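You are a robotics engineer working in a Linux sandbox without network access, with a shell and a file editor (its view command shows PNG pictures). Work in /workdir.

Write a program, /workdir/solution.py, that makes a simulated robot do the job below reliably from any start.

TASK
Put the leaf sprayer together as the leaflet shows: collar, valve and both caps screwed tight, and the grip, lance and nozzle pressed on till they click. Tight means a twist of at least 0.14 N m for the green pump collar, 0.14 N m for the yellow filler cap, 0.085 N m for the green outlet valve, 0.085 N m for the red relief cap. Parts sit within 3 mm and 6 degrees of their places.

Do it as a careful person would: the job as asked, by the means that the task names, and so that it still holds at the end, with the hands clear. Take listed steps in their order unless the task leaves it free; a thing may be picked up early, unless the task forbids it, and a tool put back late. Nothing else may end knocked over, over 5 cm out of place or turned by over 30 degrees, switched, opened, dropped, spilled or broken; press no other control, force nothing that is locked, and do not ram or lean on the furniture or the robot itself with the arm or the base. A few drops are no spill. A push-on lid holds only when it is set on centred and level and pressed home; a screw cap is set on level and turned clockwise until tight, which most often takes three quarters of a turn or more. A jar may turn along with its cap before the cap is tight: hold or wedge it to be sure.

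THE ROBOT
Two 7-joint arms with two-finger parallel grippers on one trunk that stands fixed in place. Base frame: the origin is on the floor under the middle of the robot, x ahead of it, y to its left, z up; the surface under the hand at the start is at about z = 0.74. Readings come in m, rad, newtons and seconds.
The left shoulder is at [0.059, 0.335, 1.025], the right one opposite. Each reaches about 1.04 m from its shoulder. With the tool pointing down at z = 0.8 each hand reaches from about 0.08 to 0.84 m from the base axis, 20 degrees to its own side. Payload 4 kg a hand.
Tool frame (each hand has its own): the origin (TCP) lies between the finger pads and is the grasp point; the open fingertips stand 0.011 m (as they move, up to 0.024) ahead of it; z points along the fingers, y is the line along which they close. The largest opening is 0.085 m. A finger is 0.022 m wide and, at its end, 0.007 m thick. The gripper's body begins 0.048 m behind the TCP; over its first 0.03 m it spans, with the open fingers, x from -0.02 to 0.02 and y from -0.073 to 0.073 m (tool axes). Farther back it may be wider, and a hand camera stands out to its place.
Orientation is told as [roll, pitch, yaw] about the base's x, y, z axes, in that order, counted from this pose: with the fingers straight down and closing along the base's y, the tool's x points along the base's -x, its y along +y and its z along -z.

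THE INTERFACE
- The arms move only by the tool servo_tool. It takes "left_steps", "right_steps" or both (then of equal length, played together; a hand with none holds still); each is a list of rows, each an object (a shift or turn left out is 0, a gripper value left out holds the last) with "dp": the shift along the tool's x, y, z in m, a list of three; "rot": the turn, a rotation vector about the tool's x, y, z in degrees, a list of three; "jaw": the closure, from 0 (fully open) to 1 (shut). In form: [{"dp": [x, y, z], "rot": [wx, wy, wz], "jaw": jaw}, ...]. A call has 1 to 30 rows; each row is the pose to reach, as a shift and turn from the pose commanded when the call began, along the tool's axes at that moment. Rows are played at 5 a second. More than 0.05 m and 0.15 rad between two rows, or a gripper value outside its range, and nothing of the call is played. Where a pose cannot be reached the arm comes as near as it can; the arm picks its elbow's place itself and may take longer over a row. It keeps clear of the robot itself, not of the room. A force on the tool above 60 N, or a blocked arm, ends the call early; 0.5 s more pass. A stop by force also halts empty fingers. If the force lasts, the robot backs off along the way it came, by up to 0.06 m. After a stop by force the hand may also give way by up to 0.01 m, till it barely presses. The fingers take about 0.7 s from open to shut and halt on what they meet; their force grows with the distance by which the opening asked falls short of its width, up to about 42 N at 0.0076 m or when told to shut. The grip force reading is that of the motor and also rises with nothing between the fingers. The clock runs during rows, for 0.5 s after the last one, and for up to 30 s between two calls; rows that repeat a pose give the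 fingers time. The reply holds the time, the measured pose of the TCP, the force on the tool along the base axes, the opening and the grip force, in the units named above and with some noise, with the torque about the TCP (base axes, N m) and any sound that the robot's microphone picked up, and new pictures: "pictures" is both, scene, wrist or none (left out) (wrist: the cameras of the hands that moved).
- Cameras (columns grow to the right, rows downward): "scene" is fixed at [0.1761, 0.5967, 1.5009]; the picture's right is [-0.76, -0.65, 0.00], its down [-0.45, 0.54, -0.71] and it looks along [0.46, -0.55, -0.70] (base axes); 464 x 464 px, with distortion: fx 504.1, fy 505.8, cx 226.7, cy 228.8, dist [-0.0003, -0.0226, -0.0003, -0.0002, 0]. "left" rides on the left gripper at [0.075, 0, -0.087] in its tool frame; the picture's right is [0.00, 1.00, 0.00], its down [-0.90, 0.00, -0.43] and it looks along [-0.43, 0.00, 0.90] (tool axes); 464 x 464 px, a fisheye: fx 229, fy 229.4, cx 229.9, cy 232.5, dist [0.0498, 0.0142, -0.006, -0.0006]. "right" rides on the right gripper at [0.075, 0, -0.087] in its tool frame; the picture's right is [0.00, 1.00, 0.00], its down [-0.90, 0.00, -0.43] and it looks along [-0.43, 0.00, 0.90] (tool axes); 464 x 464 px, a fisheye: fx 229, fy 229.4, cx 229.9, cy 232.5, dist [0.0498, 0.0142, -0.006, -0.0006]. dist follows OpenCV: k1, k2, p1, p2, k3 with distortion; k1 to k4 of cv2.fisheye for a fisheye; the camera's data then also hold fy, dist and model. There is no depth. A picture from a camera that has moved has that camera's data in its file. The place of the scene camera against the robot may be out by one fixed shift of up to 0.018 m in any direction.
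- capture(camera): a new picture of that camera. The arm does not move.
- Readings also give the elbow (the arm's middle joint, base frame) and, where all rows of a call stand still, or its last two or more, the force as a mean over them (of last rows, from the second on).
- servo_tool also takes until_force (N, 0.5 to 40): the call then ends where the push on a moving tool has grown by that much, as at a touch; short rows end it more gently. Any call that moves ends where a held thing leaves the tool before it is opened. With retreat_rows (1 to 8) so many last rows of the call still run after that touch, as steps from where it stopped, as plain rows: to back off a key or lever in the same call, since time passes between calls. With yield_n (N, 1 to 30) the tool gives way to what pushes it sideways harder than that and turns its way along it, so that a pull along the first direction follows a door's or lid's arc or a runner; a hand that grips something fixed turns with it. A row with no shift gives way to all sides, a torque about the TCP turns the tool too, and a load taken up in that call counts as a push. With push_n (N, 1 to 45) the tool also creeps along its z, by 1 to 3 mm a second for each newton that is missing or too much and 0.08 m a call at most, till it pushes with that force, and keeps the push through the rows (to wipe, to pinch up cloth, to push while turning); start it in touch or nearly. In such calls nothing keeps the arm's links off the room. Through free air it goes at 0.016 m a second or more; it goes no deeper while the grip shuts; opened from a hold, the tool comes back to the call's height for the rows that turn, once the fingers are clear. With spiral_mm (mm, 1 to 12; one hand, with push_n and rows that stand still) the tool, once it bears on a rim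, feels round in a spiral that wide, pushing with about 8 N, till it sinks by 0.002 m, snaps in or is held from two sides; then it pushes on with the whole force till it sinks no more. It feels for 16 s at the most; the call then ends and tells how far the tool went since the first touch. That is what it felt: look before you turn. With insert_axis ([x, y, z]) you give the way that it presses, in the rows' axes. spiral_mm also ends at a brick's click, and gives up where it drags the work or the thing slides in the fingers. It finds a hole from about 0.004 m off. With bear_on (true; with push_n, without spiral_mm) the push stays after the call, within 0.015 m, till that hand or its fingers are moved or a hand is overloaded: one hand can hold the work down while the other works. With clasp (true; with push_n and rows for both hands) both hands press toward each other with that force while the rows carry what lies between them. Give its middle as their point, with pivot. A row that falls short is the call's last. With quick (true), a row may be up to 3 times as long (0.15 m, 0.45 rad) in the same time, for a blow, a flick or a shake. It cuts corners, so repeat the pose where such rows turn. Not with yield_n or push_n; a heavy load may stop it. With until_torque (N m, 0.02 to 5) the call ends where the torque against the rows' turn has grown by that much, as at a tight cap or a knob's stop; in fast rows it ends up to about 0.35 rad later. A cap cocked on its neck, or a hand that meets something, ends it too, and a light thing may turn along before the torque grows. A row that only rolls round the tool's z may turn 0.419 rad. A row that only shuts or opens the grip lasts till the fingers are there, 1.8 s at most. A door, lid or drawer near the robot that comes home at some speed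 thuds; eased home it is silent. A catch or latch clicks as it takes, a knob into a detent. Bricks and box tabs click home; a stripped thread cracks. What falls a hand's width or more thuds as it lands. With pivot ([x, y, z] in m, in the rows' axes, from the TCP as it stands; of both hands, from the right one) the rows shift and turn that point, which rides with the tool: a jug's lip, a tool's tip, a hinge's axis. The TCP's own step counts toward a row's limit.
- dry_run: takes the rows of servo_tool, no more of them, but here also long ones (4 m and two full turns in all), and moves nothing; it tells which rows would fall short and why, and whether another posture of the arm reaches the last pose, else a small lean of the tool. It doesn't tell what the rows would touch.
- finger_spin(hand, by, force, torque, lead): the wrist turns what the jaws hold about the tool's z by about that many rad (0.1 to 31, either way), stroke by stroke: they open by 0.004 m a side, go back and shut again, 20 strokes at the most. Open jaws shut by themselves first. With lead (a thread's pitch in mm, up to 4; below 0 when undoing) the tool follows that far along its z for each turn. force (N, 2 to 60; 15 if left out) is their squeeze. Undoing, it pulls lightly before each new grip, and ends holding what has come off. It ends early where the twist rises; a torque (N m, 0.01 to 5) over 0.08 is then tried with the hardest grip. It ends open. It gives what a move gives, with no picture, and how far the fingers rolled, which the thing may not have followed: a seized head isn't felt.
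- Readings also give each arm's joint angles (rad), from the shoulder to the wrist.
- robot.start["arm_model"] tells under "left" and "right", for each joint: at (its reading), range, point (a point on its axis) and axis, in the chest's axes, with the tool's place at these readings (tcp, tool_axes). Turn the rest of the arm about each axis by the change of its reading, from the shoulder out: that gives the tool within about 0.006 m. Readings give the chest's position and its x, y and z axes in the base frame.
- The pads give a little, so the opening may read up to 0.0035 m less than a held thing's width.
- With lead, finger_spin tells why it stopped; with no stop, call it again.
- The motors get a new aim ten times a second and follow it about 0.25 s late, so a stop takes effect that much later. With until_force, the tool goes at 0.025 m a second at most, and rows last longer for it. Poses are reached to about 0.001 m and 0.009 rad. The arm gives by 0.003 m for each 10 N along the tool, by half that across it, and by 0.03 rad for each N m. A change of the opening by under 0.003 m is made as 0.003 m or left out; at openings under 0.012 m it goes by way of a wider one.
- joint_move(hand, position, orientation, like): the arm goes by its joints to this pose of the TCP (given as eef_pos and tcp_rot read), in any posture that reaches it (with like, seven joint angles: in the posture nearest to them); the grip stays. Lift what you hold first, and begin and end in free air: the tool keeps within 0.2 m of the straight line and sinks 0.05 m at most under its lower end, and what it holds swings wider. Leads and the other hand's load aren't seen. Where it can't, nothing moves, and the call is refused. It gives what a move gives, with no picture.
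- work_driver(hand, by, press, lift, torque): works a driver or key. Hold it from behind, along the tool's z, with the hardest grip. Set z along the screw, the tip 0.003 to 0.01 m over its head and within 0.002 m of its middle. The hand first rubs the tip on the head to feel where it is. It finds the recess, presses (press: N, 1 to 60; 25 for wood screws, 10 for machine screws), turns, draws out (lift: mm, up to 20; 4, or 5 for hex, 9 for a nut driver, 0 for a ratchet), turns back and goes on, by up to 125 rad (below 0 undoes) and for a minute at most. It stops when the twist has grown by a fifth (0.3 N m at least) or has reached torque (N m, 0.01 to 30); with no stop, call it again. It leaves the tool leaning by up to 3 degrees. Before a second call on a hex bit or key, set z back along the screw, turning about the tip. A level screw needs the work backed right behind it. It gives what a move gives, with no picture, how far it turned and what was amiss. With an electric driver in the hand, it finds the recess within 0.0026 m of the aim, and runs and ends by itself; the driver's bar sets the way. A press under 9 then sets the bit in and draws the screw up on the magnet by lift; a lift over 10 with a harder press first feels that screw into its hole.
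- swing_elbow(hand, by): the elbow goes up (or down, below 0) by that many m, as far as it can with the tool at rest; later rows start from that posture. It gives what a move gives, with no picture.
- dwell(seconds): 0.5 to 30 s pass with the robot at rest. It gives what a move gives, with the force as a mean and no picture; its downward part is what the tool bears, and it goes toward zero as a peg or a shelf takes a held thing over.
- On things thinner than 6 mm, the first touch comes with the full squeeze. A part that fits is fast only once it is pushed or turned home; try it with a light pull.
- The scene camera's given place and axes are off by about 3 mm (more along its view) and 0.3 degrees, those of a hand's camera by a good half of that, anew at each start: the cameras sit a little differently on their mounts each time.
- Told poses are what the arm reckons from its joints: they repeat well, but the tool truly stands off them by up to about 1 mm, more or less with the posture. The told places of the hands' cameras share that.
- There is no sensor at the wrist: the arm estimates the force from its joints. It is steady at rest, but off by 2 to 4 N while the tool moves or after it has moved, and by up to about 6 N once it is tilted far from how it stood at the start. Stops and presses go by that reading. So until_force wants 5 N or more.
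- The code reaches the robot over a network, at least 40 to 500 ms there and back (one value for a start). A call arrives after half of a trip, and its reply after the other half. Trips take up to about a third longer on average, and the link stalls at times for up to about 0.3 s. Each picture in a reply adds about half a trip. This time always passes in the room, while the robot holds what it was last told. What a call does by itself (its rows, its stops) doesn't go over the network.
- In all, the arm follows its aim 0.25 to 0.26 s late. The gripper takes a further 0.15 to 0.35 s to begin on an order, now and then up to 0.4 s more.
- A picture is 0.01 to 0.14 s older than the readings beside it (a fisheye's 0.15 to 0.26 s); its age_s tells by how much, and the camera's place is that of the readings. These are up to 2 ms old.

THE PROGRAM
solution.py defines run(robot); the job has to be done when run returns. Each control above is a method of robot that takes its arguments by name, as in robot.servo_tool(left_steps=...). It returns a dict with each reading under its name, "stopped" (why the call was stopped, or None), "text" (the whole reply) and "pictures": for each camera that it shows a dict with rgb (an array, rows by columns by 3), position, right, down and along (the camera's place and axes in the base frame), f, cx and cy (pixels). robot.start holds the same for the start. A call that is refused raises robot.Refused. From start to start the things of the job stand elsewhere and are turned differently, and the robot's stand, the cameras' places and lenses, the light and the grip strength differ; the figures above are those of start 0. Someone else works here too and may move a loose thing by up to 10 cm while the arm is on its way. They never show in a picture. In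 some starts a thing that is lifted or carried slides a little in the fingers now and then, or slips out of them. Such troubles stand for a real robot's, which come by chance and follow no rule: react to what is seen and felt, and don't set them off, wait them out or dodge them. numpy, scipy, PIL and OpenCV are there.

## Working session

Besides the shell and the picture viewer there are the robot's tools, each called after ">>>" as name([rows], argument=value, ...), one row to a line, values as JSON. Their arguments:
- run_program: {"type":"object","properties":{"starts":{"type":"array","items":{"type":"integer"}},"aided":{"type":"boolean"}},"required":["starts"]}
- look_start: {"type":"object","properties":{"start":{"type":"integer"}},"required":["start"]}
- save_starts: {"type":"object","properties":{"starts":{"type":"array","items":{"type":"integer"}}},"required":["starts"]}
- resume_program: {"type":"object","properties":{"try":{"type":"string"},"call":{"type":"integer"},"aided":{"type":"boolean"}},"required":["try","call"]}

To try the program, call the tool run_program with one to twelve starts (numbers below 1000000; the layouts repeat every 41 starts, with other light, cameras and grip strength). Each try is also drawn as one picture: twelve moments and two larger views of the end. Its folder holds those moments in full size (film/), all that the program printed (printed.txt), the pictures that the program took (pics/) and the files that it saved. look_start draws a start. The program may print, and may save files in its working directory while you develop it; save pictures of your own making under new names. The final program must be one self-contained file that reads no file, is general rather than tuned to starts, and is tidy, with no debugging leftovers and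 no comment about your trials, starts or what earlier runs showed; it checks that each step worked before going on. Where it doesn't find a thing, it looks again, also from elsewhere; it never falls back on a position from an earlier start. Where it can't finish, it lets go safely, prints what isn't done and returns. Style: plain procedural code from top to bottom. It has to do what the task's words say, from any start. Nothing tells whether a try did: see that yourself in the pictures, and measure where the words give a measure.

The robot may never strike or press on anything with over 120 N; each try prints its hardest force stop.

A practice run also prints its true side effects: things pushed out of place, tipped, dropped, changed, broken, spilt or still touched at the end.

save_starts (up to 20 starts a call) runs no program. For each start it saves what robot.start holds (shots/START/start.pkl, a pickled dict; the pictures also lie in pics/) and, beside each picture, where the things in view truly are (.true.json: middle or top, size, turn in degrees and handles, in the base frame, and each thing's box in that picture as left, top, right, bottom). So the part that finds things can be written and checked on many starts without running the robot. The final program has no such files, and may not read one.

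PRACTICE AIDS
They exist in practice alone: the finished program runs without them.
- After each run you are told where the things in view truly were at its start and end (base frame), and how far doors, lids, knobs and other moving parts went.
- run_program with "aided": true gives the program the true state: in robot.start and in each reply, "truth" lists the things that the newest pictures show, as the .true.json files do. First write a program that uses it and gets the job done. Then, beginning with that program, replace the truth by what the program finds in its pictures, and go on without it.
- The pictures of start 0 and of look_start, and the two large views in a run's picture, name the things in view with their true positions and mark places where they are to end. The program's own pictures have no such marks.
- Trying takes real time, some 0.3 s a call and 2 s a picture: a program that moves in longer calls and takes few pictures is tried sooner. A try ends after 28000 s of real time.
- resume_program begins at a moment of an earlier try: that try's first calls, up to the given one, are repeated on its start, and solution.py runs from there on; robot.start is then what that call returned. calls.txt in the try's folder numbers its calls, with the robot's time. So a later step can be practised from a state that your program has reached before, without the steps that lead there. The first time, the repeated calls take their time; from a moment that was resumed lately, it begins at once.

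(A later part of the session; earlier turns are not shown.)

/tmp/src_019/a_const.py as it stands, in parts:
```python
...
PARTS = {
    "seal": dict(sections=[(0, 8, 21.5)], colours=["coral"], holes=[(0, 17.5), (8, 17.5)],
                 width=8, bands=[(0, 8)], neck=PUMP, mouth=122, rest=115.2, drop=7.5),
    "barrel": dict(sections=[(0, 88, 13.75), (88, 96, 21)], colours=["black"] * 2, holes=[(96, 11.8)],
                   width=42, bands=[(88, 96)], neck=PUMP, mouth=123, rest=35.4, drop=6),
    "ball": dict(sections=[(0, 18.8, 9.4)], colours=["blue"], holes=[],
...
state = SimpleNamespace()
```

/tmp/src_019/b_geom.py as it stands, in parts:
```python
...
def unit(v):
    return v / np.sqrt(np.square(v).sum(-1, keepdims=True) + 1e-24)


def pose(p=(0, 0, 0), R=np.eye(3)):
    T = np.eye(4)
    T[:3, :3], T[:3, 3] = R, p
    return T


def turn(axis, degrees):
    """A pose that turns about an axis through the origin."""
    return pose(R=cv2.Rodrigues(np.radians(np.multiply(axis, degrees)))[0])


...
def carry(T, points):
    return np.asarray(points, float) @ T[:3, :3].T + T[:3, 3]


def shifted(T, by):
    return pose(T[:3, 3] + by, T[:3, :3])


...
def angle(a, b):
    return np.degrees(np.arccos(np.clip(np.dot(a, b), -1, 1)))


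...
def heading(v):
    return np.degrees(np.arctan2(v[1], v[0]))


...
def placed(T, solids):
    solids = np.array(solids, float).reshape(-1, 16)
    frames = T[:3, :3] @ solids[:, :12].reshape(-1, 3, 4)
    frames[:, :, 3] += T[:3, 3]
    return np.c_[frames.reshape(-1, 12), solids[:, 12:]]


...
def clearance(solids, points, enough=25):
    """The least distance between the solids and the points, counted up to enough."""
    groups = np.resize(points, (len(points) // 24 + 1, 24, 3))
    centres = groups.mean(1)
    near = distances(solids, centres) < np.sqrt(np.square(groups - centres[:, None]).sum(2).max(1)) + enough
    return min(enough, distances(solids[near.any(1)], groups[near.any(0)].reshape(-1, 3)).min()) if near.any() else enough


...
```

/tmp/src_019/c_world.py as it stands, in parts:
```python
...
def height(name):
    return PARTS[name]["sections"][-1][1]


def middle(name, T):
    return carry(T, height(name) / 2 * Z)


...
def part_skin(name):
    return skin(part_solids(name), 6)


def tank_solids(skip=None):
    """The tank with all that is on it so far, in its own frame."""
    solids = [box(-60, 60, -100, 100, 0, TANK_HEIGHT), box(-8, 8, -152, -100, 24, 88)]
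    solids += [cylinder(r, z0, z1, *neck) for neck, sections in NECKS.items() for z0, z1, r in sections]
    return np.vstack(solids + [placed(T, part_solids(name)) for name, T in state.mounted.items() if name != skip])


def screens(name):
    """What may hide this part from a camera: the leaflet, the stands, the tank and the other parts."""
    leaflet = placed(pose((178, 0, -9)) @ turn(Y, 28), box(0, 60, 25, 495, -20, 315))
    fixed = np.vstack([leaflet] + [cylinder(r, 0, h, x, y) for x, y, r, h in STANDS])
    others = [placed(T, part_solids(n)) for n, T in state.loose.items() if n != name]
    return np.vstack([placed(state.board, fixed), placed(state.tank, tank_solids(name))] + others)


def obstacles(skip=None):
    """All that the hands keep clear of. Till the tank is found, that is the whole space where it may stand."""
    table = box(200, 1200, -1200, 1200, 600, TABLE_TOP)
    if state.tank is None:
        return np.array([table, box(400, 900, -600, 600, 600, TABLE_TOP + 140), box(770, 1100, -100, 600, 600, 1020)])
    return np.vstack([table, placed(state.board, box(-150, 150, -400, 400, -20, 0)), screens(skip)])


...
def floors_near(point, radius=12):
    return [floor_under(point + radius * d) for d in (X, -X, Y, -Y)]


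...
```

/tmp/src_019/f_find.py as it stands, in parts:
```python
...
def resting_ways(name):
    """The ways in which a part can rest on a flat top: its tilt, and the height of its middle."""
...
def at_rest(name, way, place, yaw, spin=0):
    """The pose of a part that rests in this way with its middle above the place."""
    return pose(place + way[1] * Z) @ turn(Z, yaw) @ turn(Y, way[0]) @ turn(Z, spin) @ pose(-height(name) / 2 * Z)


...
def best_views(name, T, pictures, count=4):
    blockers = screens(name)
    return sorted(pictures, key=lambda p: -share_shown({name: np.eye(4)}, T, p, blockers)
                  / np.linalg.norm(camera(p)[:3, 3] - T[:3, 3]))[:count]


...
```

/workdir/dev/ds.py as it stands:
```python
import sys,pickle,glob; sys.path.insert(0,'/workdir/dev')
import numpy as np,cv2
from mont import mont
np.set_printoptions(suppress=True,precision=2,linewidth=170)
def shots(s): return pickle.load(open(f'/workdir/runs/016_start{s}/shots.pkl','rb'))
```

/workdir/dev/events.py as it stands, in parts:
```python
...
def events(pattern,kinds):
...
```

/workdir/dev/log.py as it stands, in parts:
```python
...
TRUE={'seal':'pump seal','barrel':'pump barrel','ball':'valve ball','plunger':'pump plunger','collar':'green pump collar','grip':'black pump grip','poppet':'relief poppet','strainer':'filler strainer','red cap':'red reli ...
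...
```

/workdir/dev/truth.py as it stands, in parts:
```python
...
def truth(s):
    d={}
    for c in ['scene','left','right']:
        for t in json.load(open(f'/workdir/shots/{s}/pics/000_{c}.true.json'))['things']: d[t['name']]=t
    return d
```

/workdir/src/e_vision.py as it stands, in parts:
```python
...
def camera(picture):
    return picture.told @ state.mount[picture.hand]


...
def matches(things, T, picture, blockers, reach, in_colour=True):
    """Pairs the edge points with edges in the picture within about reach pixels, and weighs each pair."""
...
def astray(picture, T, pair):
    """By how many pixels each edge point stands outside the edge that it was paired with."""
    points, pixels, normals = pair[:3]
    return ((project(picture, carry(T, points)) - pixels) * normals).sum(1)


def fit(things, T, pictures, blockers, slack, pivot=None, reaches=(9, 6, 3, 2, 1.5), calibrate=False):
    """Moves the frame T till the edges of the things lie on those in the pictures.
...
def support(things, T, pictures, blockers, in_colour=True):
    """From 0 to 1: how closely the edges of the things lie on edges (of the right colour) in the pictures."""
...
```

```bash
cd /workdir; cat dev/log.py dev/events.py dev/e_close.py dev/pics.py dev/sim.py dev/snap.py; cat dev/show.sh show.sh 2>/dev/null; nproc; free -g
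```

```text
# ---- development logging
import pickle, time, traceback, copy, os
np.set_printoptions(suppress=True, precision=1, linewidth=200)
TRUE={'seal':'pump seal','barrel':'pump barrel','ball':'valve ball','plunger':'pump plunger','collar':'green pump collar','grip':'black pump grip','poppet':'relief poppet','strainer':'filler strainer','red cap':'red relief cap','yellow cap':'yellow filler cap','dip tube':'dip tube','valve':'green outlet valve','lance':'brass lance','filter':'nozzle filter','nozzle':'orange nozzle'}
D=SimpleNamespace(f=None,n=0,pic=0,truth={},depth=0,step='')
def L(*a):
    if D.f is None: D.f=open('log.txt','a')
    D.f.write('%6.1f '%state.reading['time']+' '*D.depth+' '.join(str(x) for x in a)+'\n'); D.f.flush()
def snapshot(): return {k:v for k,v in vars(state).items() if k not in('robot','album','reading')}|{'reading':{k:v for k,v in state.reading.items() if k not in('pictures',)}}
class Spy:
    def __init__(s,r): s.r=r; s.Refused=r.Refused; s.start=r.start
    def __getattr__(s,c):
        def call(**k):
            r=getattr(s.r,c)(**k); D.n+=1
            if r.get('truth'): D.truth={t['name']:t for t in r['truth']}
            if c=='capture': return r
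            h=k.get('hand') or ('left' if 'left_steps' in k else 'right' if 'right_steps' in k else state.at_work or 'left')
            old,state.reading=state.reading,r; T=measured(h)
            p=carry(inverse(state.tank),T[:3,3]) if state.tank is not None else T[:3,3]
            L('#%d'%D.n,c[:5],h[0],len(k.get(h+'_steps',[])),{a:b for a,b in k.items() if a.startswith(('until','push','spir'))} or '','p',p,'sl %.0f yaw %.1f'%(slant(T),heading(T[:3,1])),'F',force(h),'Tz %.2f'%r[h+'_ft_torque'][2],'w %.1f'%opening(h),'q',joints(h)[[1,2,5,6]],
              'HEARD %s'%r['heard'] if r.get('heard') else '','STOP '+r['stopped'][:150] if r['stopped'] else '')
            if r['stopped']: open('stops.txt','a').write('#%d %s\n'%(D.n,r['text']))
            return r
        return call
def tdiff(name,T):
    t=D.truth.get(TRUE[name])
    if not t or T is None: return ''
    return 'err %s tilt %.0f/%d'%(carry(T,[7*(name=='nozzle'),0,height(name)/2])-np.array(t['centre'])*1000,angle(T[:3,2],Z),t['tilt'])+(' yaw %.0f/%d'%(heading(T[:3,0]),t['yaw']) if name=='nozzle' else '')
def ttank():
    t=D.truth.get('sprayer tank')
    return t and pose([t['centre'][0]*1000,t['centre'][1]*1000,BOARD_TOP])@turn(Z,t['yaw']+90)@pose((0,25.5,0))
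def tseat(name):
    t=D.truth.get(TRUE[name]); K=ttank()
    return '' if not t or K is None else 'TRUE seat %s tilt %d relyaw %d'%(carry(inverse(K),np.array(t['centre'])*1000)-[*PARTS[name]['neck'],height(name)/2],t['tilt'],rel(name)[0])
def rel(name):
    t,k=D.truth.get(TRUE[name]),D.truth.get('sprayer tank')
    return t and k and (wrapped(t['yaw']-k['yaw']),k['yaw'],round(t['centre'][2]*1000-BOARD_TOP-height(name)/2,1))
def wrap(fn,after=None,enter=False):
    f=globals()[fn]
    def g(*a,**k):
        if enter: L('>',fn,*[x for x in a if isinstance(x,(str,int,float))]); D.depth+=1
        t=time.process_time()
        try: r=f(*a,**k)
        except Trouble as e: L('TROUBLE in',fn,e); raise
        finally: D.depth-=enter
        if after: L(fn,after(r,*a),'cpu %.1f'%(time.process_time()-t))
        return r
    globals()[fn]=g
_dev=developed
def developed(hand,shot):
    p=_dev(hand,shot); D.pic+=1; p.id=D.pic; os.makedirs('snap',exist_ok=True)
    pickle.dump(dict(snapshot(),picture=dict(vars(p),rgb=np.uint8(p.rgb)),truth=D.truth,step=D.step),open('snap/%03d.pkl'%D.pic,'wb')); L('picture',D.pic); return p
_sup=support
def support(*a): D.sup=_sup(*a); return D.sup
def _tank(r,*a):
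    K=ttank(); return '%s sup %.2f at %s %.1f'%(r,D.sup,state.tank[:3,3],heading(state.tank[:3,0]))+('' if K is None else ' err %s %.1f'%(state.tank[:3,3]-K[:3,3],wrapped(heading(state.tank[:3,0])-heading(K[:3,0]))))
wrap('track_tank',_tank)
wrap('look_closely',lambda r,n,p:'%s sup %.2f %s'%(r,D.sup,tdiff(n,state.loose[n])))
_lih=look_in_hand
def look_in_hand(h,p):
    n,H=state.held[h]; r=_lih(h,p); H2=state.held[h][1]; c=(tip(grip_width(n))-6)*Z; M=H2@inverse(H)
    L('look_in_hand','sup %.2f'%support({n:np.eye(4)},measured(h)@H2,[p],NOTHING),'moved',carry(M,c)-c,Rotation.from_matrix(M[:3,:3]).as_rotvec(degrees=True),tdiff(n,measured(h)@H2),'| before',tdiff(n,measured(h)@H)); return r
wrap('look_at_rod',lambda r,p:'%s sup %.2f top %s %s'%(r,D.sup,carry(state.mounted['plunger'],109*Z),tdiff('plunger',state.tank@state.mounted['plunger'])))
_fit=fit
def fit(*a,**k): D.fit=_fit(*a,**k); return D.fit
wrap('look_at_seat',lambda r,n,p:'%s %s tilt %.1f sup %.2f %s'%(r,(inverse(state.tank@state.mounted[n])@D.fit)[:3,3],angle(D.fit[:3,2],Z),D.sup,tseat(n)))
wrap('feel_for_hole',lambda r,h:r,True)
wrap('search_parts',lambda r,ns,p:'missing %s'%[n for n in ns if n not in state.loose])
wrap('plan_move',lambda r,n,t:r and '%s slant %.0f lean %.0f w %d'%(r.hand,slant(state.loose[n]@r.grasp),slant(r.grasp),r.width))
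wrap('plan_stroke',lambda r,n:r and '%s lean %.0f yaw %d span %d'%(r.hand,slant(r.grasp),r.yaw,r.span))
wrap('tank_follows',lambda r,*a:'%.1f turned %.0f rel %s'%(r,state.turned[D.step]+a[2],rel(D.step)))
wrap('lower',lambda r,*a:'z %.1f'%r)
wrap('calibrate',lambda r,h:'%s %s white %s'%(state.mount[h][:3,3],Rotation.from_matrix(state.mount[h][:3,:3]).as_rotvec(degrees=True)*10,state.white[h]))
for fn in 'survey take insert set_down screw stroke check_seat search_round recover put_away park find_tank relocate_tank'.split(): wrap(fn,enter=True)
wrap('press',lambda r,*a:r,True)
wrap('travel')
_mount=mount
def mount(name):
    D.step=name; os.makedirs('snap',exist_ok=True); k=0
    while os.path.exists('snap/step_%s_%d.pkl'%(name,k)): k+=1
    pickle.dump(dict(snapshot(),call=D.n),open('snap/step_%s_%d.pkl'%(name,k),'wb')); L('=== MOUNT',name,'call',D.n); _mount(name)
_run=run
def run(robot):
    t=time.time()
    try:
        _run(Spy(robot))
        if D.truth:
            seen={}; ps=[]
            for k in range(3): ps+=view(carry(state.tank,150*Z),170,unlike=ps,slope=35); seen.update(D.truth)
            D.truth=seen
            for n in state.mounted: L('FINAL',n,tseat(n))
            L('FINAL tank',rel('tank' if 0 else 'collar'))
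            for h in HANDS: park(h)
    except Exception: L(traceback.format_exc()); print(traceback.format_exc()[-600:])
    L('END real %.0f cpu %.0f'%(time.time()-t,time.process_time()))
"""Replays logged looks: yields (run, kind, picture, album) with the state as it was."""
import sys,re; sys.path.insert(0,'/workdir/dev')
exec(open('/workdir/dev/snap.py').read()); from mont import mont
np.set_printoptions(suppress=True,precision=1,linewidth=190)
@functools.lru_cache(40)
def pic(run,k):
    d=pickle.load(open(f'/workdir/runs/{run}/snap/{k:03d}.pkl','rb')); p=SimpleNamespace(**d['picture']); p.rgb=np.float32(p.rgb); return p
def events(pattern,kinds):
    for f in sorted(glob.glob(f'/workdir/runs/{pattern}/log.txt')):
        run=f.split('/')[-2]; album=[]; k=0; survey=True; fresh=False
        for l in open(f):
            m=re.search(r'picture (\d+)',l)
            if m:
                k=int(m[1])
                if survey and k>2: album.append(k)
            elif 'MOUNT' in l: survey=False
            elif '> search_round' in l: album=[]
            elif '> set_down' in l: fresh=True
            elif 'search_parts' in l and not survey: album.append(k)
            kind=l.split()[1] if len(l.split())>1 else ''
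            if kind=='look_closely' and fresh: album=[]; fresh=False
            if kind in kinds:
                p=snap(run,k); state.album=[pic(run,j) for j in album]; p.line=l.strip(); p.k=k; p.run=run[4:]; yield p
            if kind=='look_closely': album.append(k)
def ttank(p):
    t=p.truth.get('sprayer tank')
    return t and pose([t['centre'][0]*1000,t['centre'][1]*1000,BOARD_TOP])@turn(Z,t['yaw']+90)@pose((0,25.5,0))
exec(open('/workdir/dev/events.py').read())
if len(sys.argv)>2: exec(open(sys.argv[2]).read())
rows=[]
for p in events(sys.argv[1],['look_closely']):
    n=p.step; t=p.truth.get(TRUE[n])
    if not t: continue
    e0,tl0,tt=err(n,state.loose[n],t)
    if np.linalg.norm(e0)>25: continue
    ok=look_closely(n,p); e,tl,tt=err(n,state.loose[n],t)
    if n=='ball': tl=tt=0
    s=support({n:np.eye(4)},state.loose[n],[p],screens(n))
    size=np.linalg.norm(e)-2.3*(n=='valve')
    rows.append((size,abs(tl-tt),ok,s))
    if not ok or size>2.4 or abs(tl-tt)>3.5: print(p.run,p.k,n,ok,'sup %.2f'%s,e,'tilt %.0f/%d'%(tl,tt),'from',e0,'%.0f'%tl0)
r=np.array(rows,float); print(len(r),'err',np.percentile(r[:,0],[50,80,90,97]).round(2).tolist(),'tilt',np.percentile(r[:,1],[90,97]).round(1).tolist(),'fails',(r[:,2]==0).sum())
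"""pics.py run:pattern ... : shows the pictures taken just before log lines that match, with the model drawn in."""
import sys,re; sys.path.insert(0,'/workdir/dev')
exec(open('/workdir/dev/snap.py').read()); from mont import mont
def before(run,pat):
    k=None;out=[]
    for l in open(f'/workdir/runs/{run}/log.txt'):
        m=re.search(r'picture (\d+)',l)
        if m: k=int(m[1])
        elif re.search(pat,l): out.append((k,l.strip()))
    return out
def state_of(p,name):
    for h,(n,H) in state.held.items():
        if n==name: return measured(h)@H,NONE
    if name in state.loose: return state.loose[name],screens(name)
    if name in state.mounted: return state.tank@state.mounted[name],NONE
    return None,None
if __name__=='__main__':
    ims=[]
    for a in sys.argv[1:]:
        run,pat=a.split(':',1)
        ks=[(int(k),'') for k in pat.split(',')] if re.fullmatch(r'[\d,]+',pat) else before(run,pat)
        for k,l in ks:
            p=snap(run,k); print(run,k,l[:150]); T,B=state_of(p,p.step)
            im=cv2.resize(np.uint8(p.rgb)[:,:,::-1].copy(),(320,320),interpolation=cv2.INTER_AREA); ims.append(label(im,f'{run[4:]} {k} {p.step}'))
            if T is not None:
                _,px,*_=in_view({p.step:np.eye(4)},T,p,B); c=project(p,middle(p.step,T))
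                ims.append(draw(p,{p.step:np.eye(4)},T,B,size=320,half=max(50,np.ptp(px,axis=0).max()/2+20) if len(px) else 80,centre=c))
            else: ims.append(np.zeros((320,320,3),np.uint8))
    mont(ims,4,'/tmp/m.png')
"""Kinematic dry run of the whole job without vision: checks planning and routing on the true layouts."""
import sys,time,glob,os; sys.path.insert(0,'/workdir/dev')
for f in sorted(glob.glob('/workdir/src/[a-z]_*.py')): exec(compile(open(f).read(),f,'exec'))
import warnings; warnings.simplefilter('ignore')
import cam,truth as TR,pickle
np.set_printoptions(suppress=True,precision=2,linewidth=170)
TRUE={'seal':'pump seal','barrel':'pump barrel','ball':'valve ball','plunger':'pump plunger','collar':'green pump collar','grip':'black pump grip','poppet':'relief poppet','strainer':'filler strainer','red cap':'red relief cap','yellow cap':'yellow filler cap','dip tube':'dip tube','valve':'green outlet valve','lance':'brass lance','filter':'nozzle filter','nozzle':'orange nozzle'}
class Fake:
    class Refused(Exception): pass
    def __init__(s,n):
        s.start=cam.start(n); s.r=dict(s.start); state.reading=s.r; s.T={h:measured(h) for h in HANDS}; s.name=None; s.turned=0; s.notes=[]; s.jm=0
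        for h in HANDS: s.r[h+'_ft_torque']=[0,0,0]
    def put(s,h,T,q=None):
        s.T[h]=T; s.r=dict(s.r); s.r[h+'_eef_pos']=T[:3,3]/1000; s.r[h+'_tcp_rot']=Rotation.from_matrix((T@DOWNWARD)[:3,:3]).as_euler('xyz'); q=s.r[h+'_joint angles']=posture(h,T,np.array(s.r[h+'_joint angles'] if q is None else q))
        far=np.linalg.norm(mirrored(h,T)[:3,3]-WRIST_TO_TCP*mirrored(h,T)[:3,2]-SHOULDER)
        if far>730 or (abs(q)>JOINT_LIMITS+[0,0,0,.05,.6,.12,.17]).any(): s.notes.append('%s LIMIT %s %.0f'%(s.name,q,far))
        if state.tank is not None and s.name:
            c=clearance(obstacles(s.name),carry(T,hand_shape(round(opening(h)))[1]),2)
            if c<-2.5 and not s.pushing: s.notes.append('%s HIT %.1f'%(s.name,c))
    def servo_tool(s,**k):
        s.pushing=sys._getframe(3).f_code.co_name in('press','stroke','wind','lower'); s.r=dict(s.r,stopped=None,heard='click' if sys._getframe(3).f_code.co_name=='press' else None,text='')
        for h in HANDS:
            t0=s.r[h+'_ft_torque'][2]; T0=s.T[h]; rows=k.get(h+'_steps',[]); assert len(rows)<=30; zc=PARTS[s.name]['rest'] if 'until_force' in k and sys._getframe(3).f_code.co_name=='lower' and h in state.held else None
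            for r in rows:
                T=T0@pose(np.array(r.get('dp',[0,0,0]))*1000,Rotation.from_rotvec(r.get('rot',[0,0,0]),degrees=True).as_matrix()); g=gap(T,s.T[h])
                assert g[0]<50 and (g[1]<8.59 or g[1]<24 and angle(T[:3,2],s.T[h][:3,2])<.01 and g[0]<.01),g
                if opening(h)<grip_width(s.name or 'ball')+1 and s.pushing and h not in state.held:
                    s.turned+=wrapped(heading(s.T[h][:3,1])-heading(T[:3,1])); s.r[h+'_ft_torque']=[0,0,max(0,s.turned-720)*.013]
                else: s.r[h+'_ft_torque']=[0,0,0]
                if 'jaw' in r: s.r[h+'_grip_width']=(grip_width(s.name) if r['jaw']==1 else FULL_OPENING*(1-r['jaw']))/1000
                s.put(h,T); s.r['time']+=.2
                if zc is not None and (inverse(state.tank)@T@state.held[h][1])[2,3]<zc+1: s.r['stopped']='force'; break
                if 'until_torque' in k and s.r[h+'_ft_torque'][2]>k['until_torque']+t0: s.r['stopped']='torque'; s.r['text']="row's line"; break
        s.r['time']+=.7; return s.r
    def joint_move(s,hand,position,orientation,like): s.put(hand,pose(np.array(position)*1000,Rotation.from_euler('xyz',orientation).as_matrix())@DOWNWARD,like); s.jm+=1; s.r['time']+=8; return s.r
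    def swing_elbow(s,**k): return s.r
    def dwell(s,**k): return s.r
def photograph(hand): return SimpleNamespace(hand=hand,told=measured(hand)@pose(CAMERA))
def track_tank(*p): return True
def tank_follows(h,a,d): return min(d,max(0,F.turned-720))
def look_closely(n,p):
    T=state.loose[n]
    if n in F.moved:
        c=middle(n,T); way=min(resting_ways(n),key=lambda w:abs(w[0]-angle(T[:3,2],Z))); state.loose[n]=at_rest(n,way,np.r_[c[:2],floor_under(c)],heading(T[:3,2]),79*(way[0]>0)); F.moved.remove(n)
    return True
def look_in_hand(h,p): return True
def look_at_rod(p): state.mounted['plunger']=on_neck('plunger',57.9)@turn(Z,rng.uniform(0,360))@turn(Y,6); return True
def look_at_seat(n,p): return True
def pushing(hand,T,n): return T
_sd=set_down
def set_down(h,t): F.moved.append(state.held[h][0]); F.notes.append('stage '+state.held[h][0]); _sd(h,t)
_mount=mount
def mount(n): F.name=n; F.turned=0; _mount(n)
_take=take
def take(n,pl):
    if slant(pl.grasp)>30 and n not in('valve','nozzle'): F.notes.append('%s lean %d'%(n,slant(pl.grasp)))
    _take(n,pl)
_ps=plan_stroke
def plan_stroke(n):
    r=_ps(n); F.notes.append('%s:%s'%(n[0],r and (round(slant(r.grasp)),r.span))); return r
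def survey():
    t=TR.truth(N); state.tank=state.board=pose(np.array([*t['sprayer tank']['centre'][:2],0])*1000+[0,25.5,BOARD_TOP]); park('left'); park('right'); state.at_work='left'
    for n,tn in TRUE.items():
        if tn not in t: F.notes.append('unseen '+n); c=carry(state.tank,(136,-110,0)); tilt=0
        else: c=np.array(t[tn]['centre'])*1000; tilt=0 if n=='ball' else t[tn]['tilt']
        way=min(resting_ways(n),key=lambda w:abs(w[0]-tilt)); 
        for k in range(30):
            T=at_rest(n,way,np.r_[c[:2],floor_under(c)],rng.uniform(0,360),rng.choice([79,-79]))
            if not way[0] or clearance(obstacles(n)[1:],carry(T,part_skin(n)),2)>-1: break
        state.loose[n]=T
for a in sys.argv[1:]:
    N=int(a)%100; rng=np.random.default_rng(int(a)); t=time.time(); F=Fake(N); F.moved=[]; print('== start',a,flush=True); run(F)
    notes=[x for i,x in enumerate(F.notes) if i==0 or x[:12]!=F.notes[i-1][:12]]
    print('  tank',state.tank[:2,3],'cpu %.0f sim %.0f jm %d'%(time.time()-t,F.r['time'],F.jm),notes,flush=True)
exec(open('/workdir/dev/vt.py').read())
def snap(run,k):
    d=pickle.load(open(f'/workdir/runs/{run}/snap/{k:03d}.pkl','rb'))
    for a,b in d.items():
        if a not in('picture','truth','step'): setattr(state,a,b)
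    p=SimpleNamespace(**d['picture']); p.rgb=np.float32(p.rgb); p.truth=d['truth']; p.step=d['step']; state.album=[]; return p
#!/bin/bash
# show.sh run from to [grep-out]
grep -vE '^ *[0-9.]+ +(picture|> )' runs/$1/log.txt | sed -n "/$2/,/$3/p" | sed "s/stopped in row/row/; s/ ([a-z]* hand): the force on the tool changed.*/ FORCE/; s/ ([a-z]* hand): the torque grew.*/ TORQUE/; s/np.float64//g; s/ cpu 0\.[0-9]//; s/ q \[[^]]*\]//; s/ servo//; s/{'until_\([a-z]\)[a-z]*': \([0-9.]\{1,4\}\)[0-9]*}/u\1\2/; s/  */ /g; s/\[ /[/g" | cut -c1-210
2
               total        used        free      shared  buff/cache   available
Mem:               3           0           2           0           0           3
Swap:              0           0           0
```

```bash
cd /workdir; cat dev/vt.py | head -40; time python dev/e_close.py '019*'
```

```text
exec(open('/workdir/dev/ds.py').read())
import time
for f in sorted(glob.glob('/workdir/src/[a-z]_*.py')): exec(compile(open(f).read(),f,'exec'))
TRUE={'seal':'pump seal','barrel':'pump barrel','ball':'valve ball','plunger':'pump plunger','collar':'green pump collar','grip':'black pump grip','poppet':'relief poppet','strainer':'filler strainer','red cap':'red relief cap','yellow cap':'yellow filler cap','dip tube':'dip tube','valve':'green outlet valve','lance':'brass lance','filter':'nozzle filter','nozzle':'orange nozzle'}
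def reset():
    state.mount={h:np.eye(4) for h in HANDS}; state.white={h:np.float32([215,210,198]) for h in HANDS}
    state.loose={}; state.mounted={}; state.held={}; state.tank=state.board=None
def load_set(s):
    reset(); S=shots(s); P=[]
    for sh in S:
        state.reading=sh['reading']; p=developed(sh['hand'],sh['pic']); p.tag=sh['tag']; p.truth={t['name']:t for t in sh['truth']}; P.append(p)
    return P
def true_tank(P):
    t=[p.truth['sprayer tank'] for p in P if 'sprayer tank' in p.truth][0]
    return pose(np.array([*t['centre'][:2],0])*1000+[0,25.5,BOARD_TOP])
NONE=np.zeros((0,16))
def draw(p,things,T,blockers=NONE,half=None,size=300,centre=None,dots=True):
    _,px,n,k,_=in_view(things,T,p,blockers)
    allp=project(p,carry(T,[[0,0,15]])) if not len(px) else px
    c=(allp.min(0)+allp.max(0))/2 if centre is None else centre; half=half or max(14,np.ptp(allp,axis=0).max()/2+10); s=size/(2*half)
    M=np.array([[s,0,size/2-s*c[0]],[0,s,size/2-s*c[1]]]); im=cv2.warpAffine(np.uint8(p.rgb)[:,:,::-1].copy(),M,(size,size),flags=cv2.INTER_CUBIC)
    if dots:
        for q,kk in zip(px,k): cv2.circle(im,tuple(np.round((q@M[:,:2].T+M[:,2])*16).astype(int).tolist()),14,(0,255,255) if kk=='edge' else (255,0,255) if kk=='hole' else (255,255,0),-1,cv2.LINE_AA,4)
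    return im
def label(im,t): cv2.putText(im,t,(2,12),0,.42,(0,0,0),3); cv2.putText(im,t,(2,12),0,.42,(255,255,255),1); return im
def prepared(s):
    P=load_set(s); K=true_tank(P)
    for h in HANDS:
        V=[p for p in P if p.tag=='tank' and p.hand==h]
        if not V: continue
        state.tank=state.board=fit({'tank':np.eye(4)},K,V,NONE,[15,15,.5,.1,.1,8],reaches=(8,5,3,2,1.5),calibrate=True); balance_white(V)
    return P
def truth_of(p_list,name):
    return [p.truth[TRUE[name]] for p in p_list if TRUE[name] in p.truth][-1]
def err(name,T,t):
    c=carry(T,[7*(name=='nozzle'),0,height(name)/2]); return c-np.array(t['centre'])*1000, angle(T[:3,2],Z), t['tilt']
start1 115 dip tube True sup 0.56 [-9.4 -2.3 -0.8] tilt 11/0 from [-0.7 -0.7 -0.4] 0
start1 117 dip tube True sup 0.72 [-21.9  -6.2   0.1] tilt 24/0 from [-9.4 -2.3 -0.8] 11
start1 119 dip tube True sup 0.81 [-22.7  -6.3   1.3] tilt 25/0 from [-21.9  -6.2   0.1] 24
start10 20 barrel True sup 0.44 [-1.1  3.  -1.2] tilt 86/85 from [-1.6  1.7  0.1] 86
start10 51 grip True sup 0.76 [0.1 2.5 0.1] tilt 0/0 from [-0.8  2.6  0.1] 0
start10 53 poppet True sup 0.66 [ 0.   2.6 -0.4] tilt 0/0 from [-1.1  2.5 -0.4] 0
start10 59 red cap False sup 0.38 [-0.5  0.4  0.7] tilt 90/90 from [-0.5  0.4  0.7] 90
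start10 150 lance True sup 0.85 [-0.3  2.5  0.1] tilt 0/0 from [-1.1  2.7  0.1] 0
start12 59 grip True sup 0.77 [-1.4 -1.3 -1.1] tilt 100/90 from [-0.9 -0.4  7.4] 90
start12 60 grip True sup 0.68 [-0.7  0.1 -0.8] tilt 97/90 from [-1.4 -1.3 -1.1] 100
start12 127 dip tube True sup 0.76 [-8.   1.5 -1. ] tilt 8/0 from [ 0.2 -0.6 -0.4] 0
start12 139 dip tube True sup 0.82 [-1.6 -2.5  0.3] tilt 87/87 from [ 0.5 -1.   0.3] 87
start12 142 valve True sup 0.76 [-1.5  1.7  1.6] tilt 90/94 from [-0.   2.1  1.1] 95
start18 141 filter True sup 0.87 [ 0.7  0.4 -1.4] tilt 70/74 from [1.1 1.  0. ] 72
start19 21 barrel True sup 0.52 [-0.4 -0.7 -2.7] tilt 85/85 from [-1.3 -1.5 -1.3] 86
start29 114 valve True sup 0.67 [-5.9  2.1  4.7] tilt 95/105 from [-0.3 -3.  -1. ] 107
start29 116 valve True sup 0.59 [-6.3  2.4  4.7] tilt 95/105 from [-5.9  2.1  4.7] 95
start29 118 valve False sup 0.23 [-13.3   8.4   3.7] tilt 95/110 from [-13.3   8.4   3.7] 95
start9 62 red cap True sup 0.62 [-1.4 -0.3 -1. ] tilt 94/90 from [-1.  -0.7 -0.2] 90
203 err [1.04, 1.68, 2.1, 5.43] tilt [1.7, 9.8] fails 2
real	0m23.363s
user	0m23.252s
sys	0m0.173s
```

```bash
cd /workdir; mkdir -p /tmp/x; cat > /tmp/x/m1.py <<'EOF'
import os
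D1,D2,MIX,GR=[float(x) for x in os.environ.get('P','0.94 0.8 0.5 1').split()]
def laid_flat(name, T):
    centre, yaw = middle(name, T), heading(T[:3, 2])
    way = min(resting_ways(name), key=lambda w: abs(w[0] - angle(T[:3, 2], Z)))
    place = np.r_[centre[:2], min(floors_near(centre, 5), key=lambda z: abs(z + way[1] - centre[2]))]
    spin = heading(at_rest(name, way, place, yaw)[:3, :3].T @ T[:3, 0])
    return at_rest(name, way, place, yaw, spin), yaw, way

def measure(name, T, pictures, reaches=(9, 6, 3, 2, 1.5)):
    things, blockers, swivel = {name: np.eye(4)}, screens(name), 0.1 if name == "ball" else 10
    floor = np.vstack([obstacles()[:2], placed(state.tank, tank_solids()[:1])])
    free = fit(things, T, pictures, blockers, [8, 8, 2, swivel, swivel, 2 * swivel], pose(middle(name, T)), reaches)
    if name == "seal" and free[2, 2] < 0:
        free = free @ pose(height(name) * Z) @ turn(X, 180)
    centre = middle(name, free)
    floors = floors_near(centre, 10 + height(name) / 2 * np.hypot(*free[:2, 2]) + PARTS[name]["sections"][0][2])
    found = [(D1 if len(set(floors)) > 1 else D2, free)]
    if GR:
        room = clearance(floor, carry(free, part_skin(name)))
        if abs(room) < 6:
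            way = unit(centre - camera(pictures[0])[:3, 3])
            G = shifted(free, -room * way / way[2])
            found[0] = found[0][0], fit(things, G, pictures, blockers, [3, 3, 0.2, swivel / 4, swivel / 4, swivel], pose(middle(name, G)), (3, 2, 1.5))
    for start, steps in ((free, (5, 3, 2, 1.5)), (T, reaches)):
        resting, yaw, way = laid_flat(name, start)
        slack = [5, 5, 0.1, swivel if 0 < way[0] < 180 else 0.1, 0.1, swivel]
        resting = fit(things, resting, pictures, blockers, slack, pose(middle(name, resting)) @ turn(Z, yaw), steps)
        found.append((1 if clearance(floor, carry(resting, part_skin(name))) > -2 else 0.7, resting))
    merits = [(trust * support(things, U, pictures, blockers), trust * support(things, U, pictures, blockers, False), U) for trust, U in found]
    best = max(merits, key=lambda m: m[0] * (1 - MIX) + MIX * m[1])
    return best[0], best[2]
EOF
for P in "0.94 0.8 0.5 1" "0.94 0.8 0.5 0"; do echo "== $P"; P="$P" python dev/e_close.py '019*' /tmp/x/m1.py & done > /tmp/x/o.txt; wait; cat /tmp/x/o.txt
```

```text
== 0.94 0.8 0.5 1
== 0.94 0.8 0.5 0
start1 119 dip tube True sup 0.81 [-22.7  -6.3   1.3] tilt 25/0 from [-21.9  -6.2   0.1] 24
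start10 20 barrel True sup 0.44 [-1.1  3.  -1.2] tilt 86/85 from [-1.6  1.7  0.1] 86
start10 51 grip True sup 0.76 [0.1 2.5 0.1] tilt 0/0 from [-0.8  2.6  0.1] 0
start10 53 poppet True sup 0.65 [ 0.   2.7 -0.4] tilt 0/0 from [-1.1  2.5 -0.4] 0
start10 59 red cap False sup 0.38 [-0.5  0.4  0.7] tilt 90/90 from [-0.5  0.4  0.7] 90
start10 150 lance True sup 0.85 [-0.3  2.5  0.1] tilt 0/0 from [-1.1  2.7  0.1] 0
start12 59 grip True sup 0.77 [-1.4 -1.3 -1.1] tilt 100/90 from [-0.9 -0.4  7.4] 90
start12 60 grip True sup 0.68 [-0.7  0.1 -0.8] tilt 97/90 from [-1.4 -1.3 -1.1] 100
start12 139 dip tube True sup 0.82 [-1.6 -2.5  0.3] tilt 87/87 from [ 0.5 -1.   0.3] 87
start12 142 valve True sup 0.76 [-1.5  1.7  1.6] tilt 90/94 from [-0.   2.1  1.1] 95
start19 21 barrel True sup 0.52 [-0.4 -0.7 -2.7] tilt 85/85 from [-1.3 -1.5 -1.3] 86
start29 116 valve True sup 0.62 [-4.7  2.5  3.2] tilt 99/105 from [-5.9  2.1  4.7] 95
start29 118 valve False sup 0.23 [-13.3   8.4   3.7] tilt 95/110 from [-13.3   8.4   3.7] 95
start9 62 red cap True sup 0.62 [-1.4 -0.3 -1. ] tilt 94/90 from [-1.  -0.7 -0.2] 90
203 err [1.01, 1.57, 1.95, 2.7] tilt [1.1, 3.6] fails 2
start0 50 grip True sup 0.53 [1.1 3.  0.2] tilt 53/55 from [ 0.3  0.8 -0.9] 57
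start1 119 dip tube True sup 0.86 [-24.8  -7.3  -4. ] tilt 25/0 from [-21.9  -6.2   0.1] 24
start10 20 barrel False sup 0.29 [-1.6  1.7  0.1] tilt 86/85 from [-1.6  1.7  0.1] 86
start10 51 grip True sup 0.76 [0.1 2.5 0.1] tilt 0/0 from [-0.8  2.6  0.1] 0
start10 53 poppet True sup 0.65 [ 0.   2.7 -0.4] tilt 0/0 from [-1.1  2.5 -0.4] 0
start10 59 red cap False sup 0.38 [-0.5  0.4  0.7] tilt 90/90 from [-0.5  0.4  0.7] 90
start10 150 lance True sup 0.85 [-0.3  2.5  0.1] tilt 0/0 from [-1.1  2.7  0.1] 0
start12 59 grip True sup 0.51 [ 2.2  3.5 -0. ] tilt 90/90 from [-0.9 -0.4  7.4] 90
start12 60 grip True sup 0.71 [-0.9 -0.3 -0.2] tilt 98/90 from [-1.4 -1.3 -1.1] 100
start12 139 dip tube True sup 0.82 [-1.6 -2.5  0.3] tilt 87/87 from [ 0.5 -1.   0.3] 87
start12 142 valve True sup 0.76 [-1.8  1.6  1.9] tilt 90/94 from [-0.   2.1  1.1] 95
start29 116 valve True sup 0.64 [-1.3  2.6  1.4] tilt 99/105 from [-5.9  2.1  4.7] 95
start29 118 valve False sup 0.23 [-13.3   8.4   3.7] tilt 95/110 from [-13.3   8.4   3.7] 95
start9 62 red cap True sup 0.59 [-0.5  0.1  0.4] tilt 95/90 from [-1.  -0.7 -0.2] 90
203 err [1.0, 1.55, 1.91, 2.56] tilt [1.0, 2.5] fails 3
```

```bash
cd /workdir; python dev/pics.py 019_start10:20,59 019_start12:59,60 019_start19:21 019_start9:62
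```

```text
019_start10 20 
019_start10 59 
019_start12 59 
019_start12 60 
019_start19 21 
019_start9 62 
```

View /tmp/m.png

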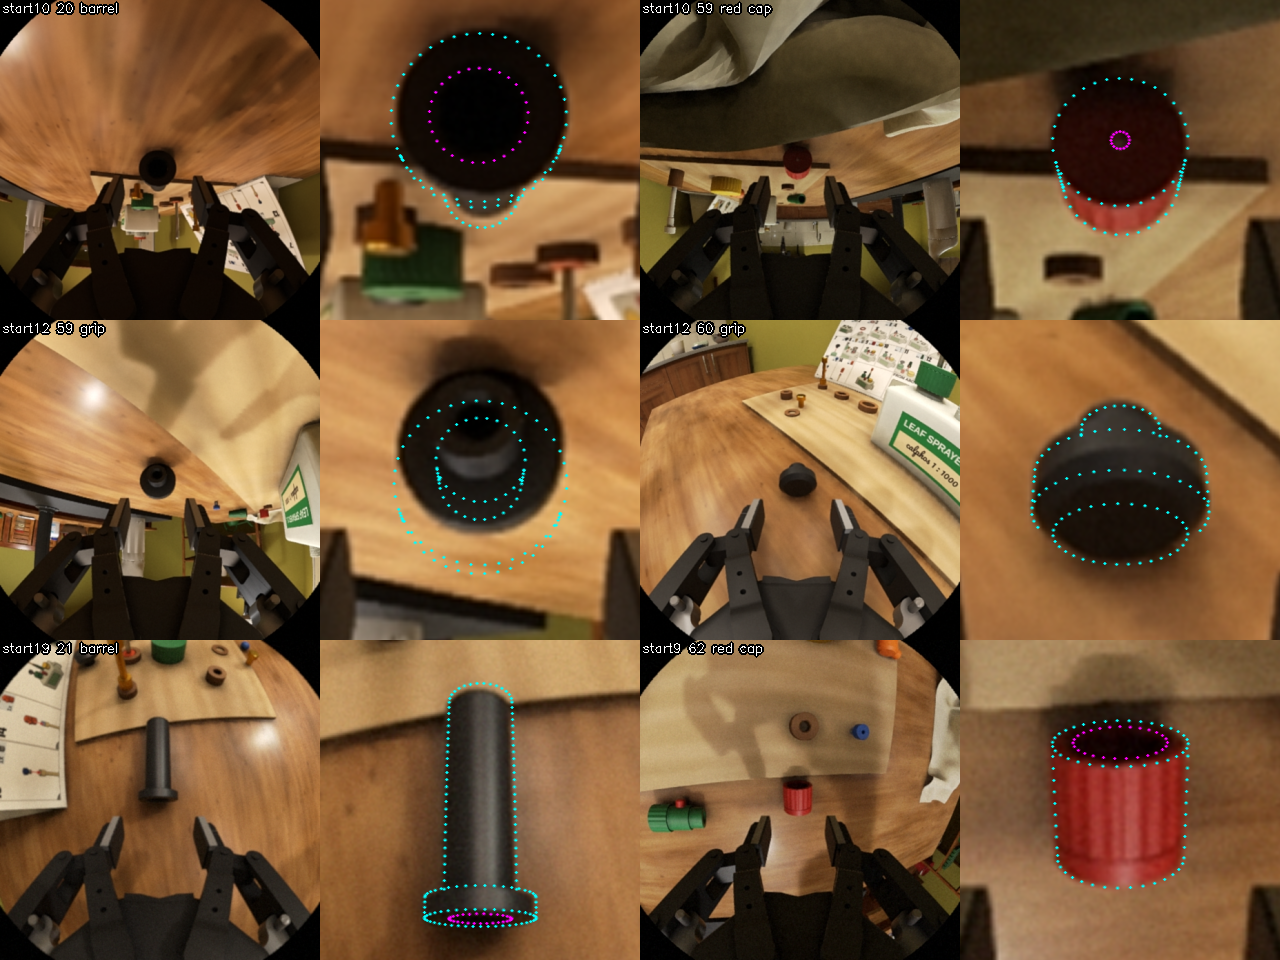

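```bash
cd /workdir; cat > /tmp/x/flip.py <<'EOF'
exec(open('/workdir/dev/events.py').read())
import os; os.environ['P']='0.94 0.8 0.5 0'; exec(open('/tmp/x/m1.py').read())
for p in events('019*',['look_closely']):
    n=p.step; t=p.truth.get(TRUE[n])
    if not t or n not in('red cap','yellow cap','collar','strainer','filter','nozzle','poppet'): continue
    T=state.loose[n]
    if abs(T[2,2])>0.9 and n not in ('red cap',): continue
    views=[p]+best_views(n,T,state.album,4)
    F=T@pose(height(n)*Z)@turn(X,180)
    a,A=measure(n,T,views); b,B=measure(n,F,views)
    th={n:np.eye(4)}
    def holes(U):
        out=[]
        for q in views:
            pr=matches(th,U,q,screens(n),2); k=pr[3]=='hole'
            out.append('%d:%.2f'%(k.sum(),(pr[4][k]/(1+(astray(q,U,pr)[k]/1.3)**4)).mean() if k.any() else 0))
        return out
    print(p.run,p.k,n,'tilt %.0f'%angle(T[:3,2],Z),'%.2f %.2f'%(a,b),'close %.2f %.2f'%(support(th,A,[p],screens(n)),support(th,B,[p],screens(n))),*([holes(A),holes(B)] if n=='red cap' and abs(T[2,2])<.9 else []))
EOF
python /tmp/x/flip.py
```

```text
start0 58 red cap tilt 0 0.81 0.58 close 0.75 0.52
start1 64 red cap tilt 90 0.60 0.59 close 0.64 0.59 ['27:0.40', '0:0.00', '0:0.00', '0:0.00', '0:0.00'] ['16:0.06', '0:0.00', '0:0.00', '0:0.00', '0:0.00']
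start1 66 red cap tilt 92 0.61 0.59 close 0.63 0.57 ['27:0.45', '27:0.41', '0:0.00', '0:0.00', '0:0.00'] ['16:0.16', '16:0.04', '0:0.00', '0:0.00', '0:0.00']
start10 59 red cap tilt 90 0.61 0.53 close 0.40 0.35 ['16:0.02', '27:0.58', '27:0.45', '14:0.84', '11:0.77'] ['27:0.03', '16:0.08', '16:0.58', '0:0.00', '0:0.00']
start10 62 red cap tilt 90 0.56 0.64 close 0.49 0.65 ['16:0.04', '27:0.47'] ['27:0.65', '16:0.12']
start10 68 red cap tilt 180 0.72 0.67 close 0.65 0.67
start10 70 red cap tilt 90 0.65 0.72 close 0.65 0.72 ['27:0.22'] ['16:0.28']
start10 71 red cap tilt 90 0.70 0.65 close 0.73 0.58 ['16:0.40', '27:0.23'] ['27:0.04', '16:0.27']
start10 155 nozzle tilt 90 0.79 0.45 close 0.81 0.49
start10 159 nozzle tilt 90 0.76 0.48 close 0.73 0.58
start12 72 strainer tilt 83 0.61 0.33 close 0.61 0.41
start12 74 strainer tilt 90 0.66 0.37 close 0.66 0.39
start12 75 strainer tilt 83 0.71 0.43 close 0.80 0.42
start12 78 red cap tilt 0 0.77 0.51 close 0.77 0.51
start18 60 red cap tilt 0 0.82 0.54 close 0.67 0.43
start18 140 filter tilt 90 0.79 0.41 close 0.79 0.41
start18 141 filter tilt 72 0.73 0.35 close 0.65 0.64
start18 144 nozzle tilt 90 0.73 0.44 close 0.73 0.54
start19 57 strainer tilt 83 0.64 0.34 close 0.48 0.37
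start19 60 red cap tilt 0 0.77 0.51 close 0.67 0.42
start22 63 red cap tilt 90 0.46 0.48 close 0.46 0.51 ['16:0.02', '0:0.00', '0:0.00', '0:0.00', '0:0.00'] ['27:0.26', '0:0.00', '0:0.00', '0:0.00', '0:0.00']
start22 134 nozzle tilt 90 0.70 0.42 close 0.73 0.46
start29 59 strainer tilt 83 0.64 0.30 close 0.65 0.36
start29 61 strainer tilt 90 0.58 0.32 close 0.58 0.32
start29 62 strainer tilt 83 0.59 0.29 close 0.77 0.47
start29 65 red cap tilt 23 0.65 0.32 close 0.69 0.34
start29 143 nozzle tilt 90 0.81 0.44 close 0.78 0.45
start33 75 red cap tilt 90 0.50 0.44 close 0.50 0.44 ['16:0.04', '0:0.00', '0:0.00', '0:0.00', '0:0.00'] ['27:0.04', '0:0.00', '0:0.00', '0:0.00', '0:0.00']
start33 146 nozzle tilt 90 0.77 0.42 close 0.76 0.44
start6 59 red cap tilt 0 0.81 0.57 close 0.74 0.50
start6 130 nozzle tilt 90 0.72 0.43 close 0.65 0.50
start7 68 red cap tilt 0 0.68 0.43 close 0.57 0.25
start7 143 nozzle tilt 90 0.66 0.40 close 0.60 0.37
start7 145 nozzle tilt 90 0.65 0.36 close 0.67 0.44
start9 62 red cap tilt 90 0.58 0.56 close 0.62 0.56 ['27:0.43', '0:0.00', '0:0.00'] ['16:0.09', '0:0.00', '0:0.00']
```

```bash
cd /workdir; python dev/pics.py 019_start10:62,70,71 019_start22:63 019_start33:75 019_start1:64
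```

```text
019_start10 62 
019_start10 70 
019_start10 71 
019_start22 63 
019_start33 75 
019_start1 64 
```

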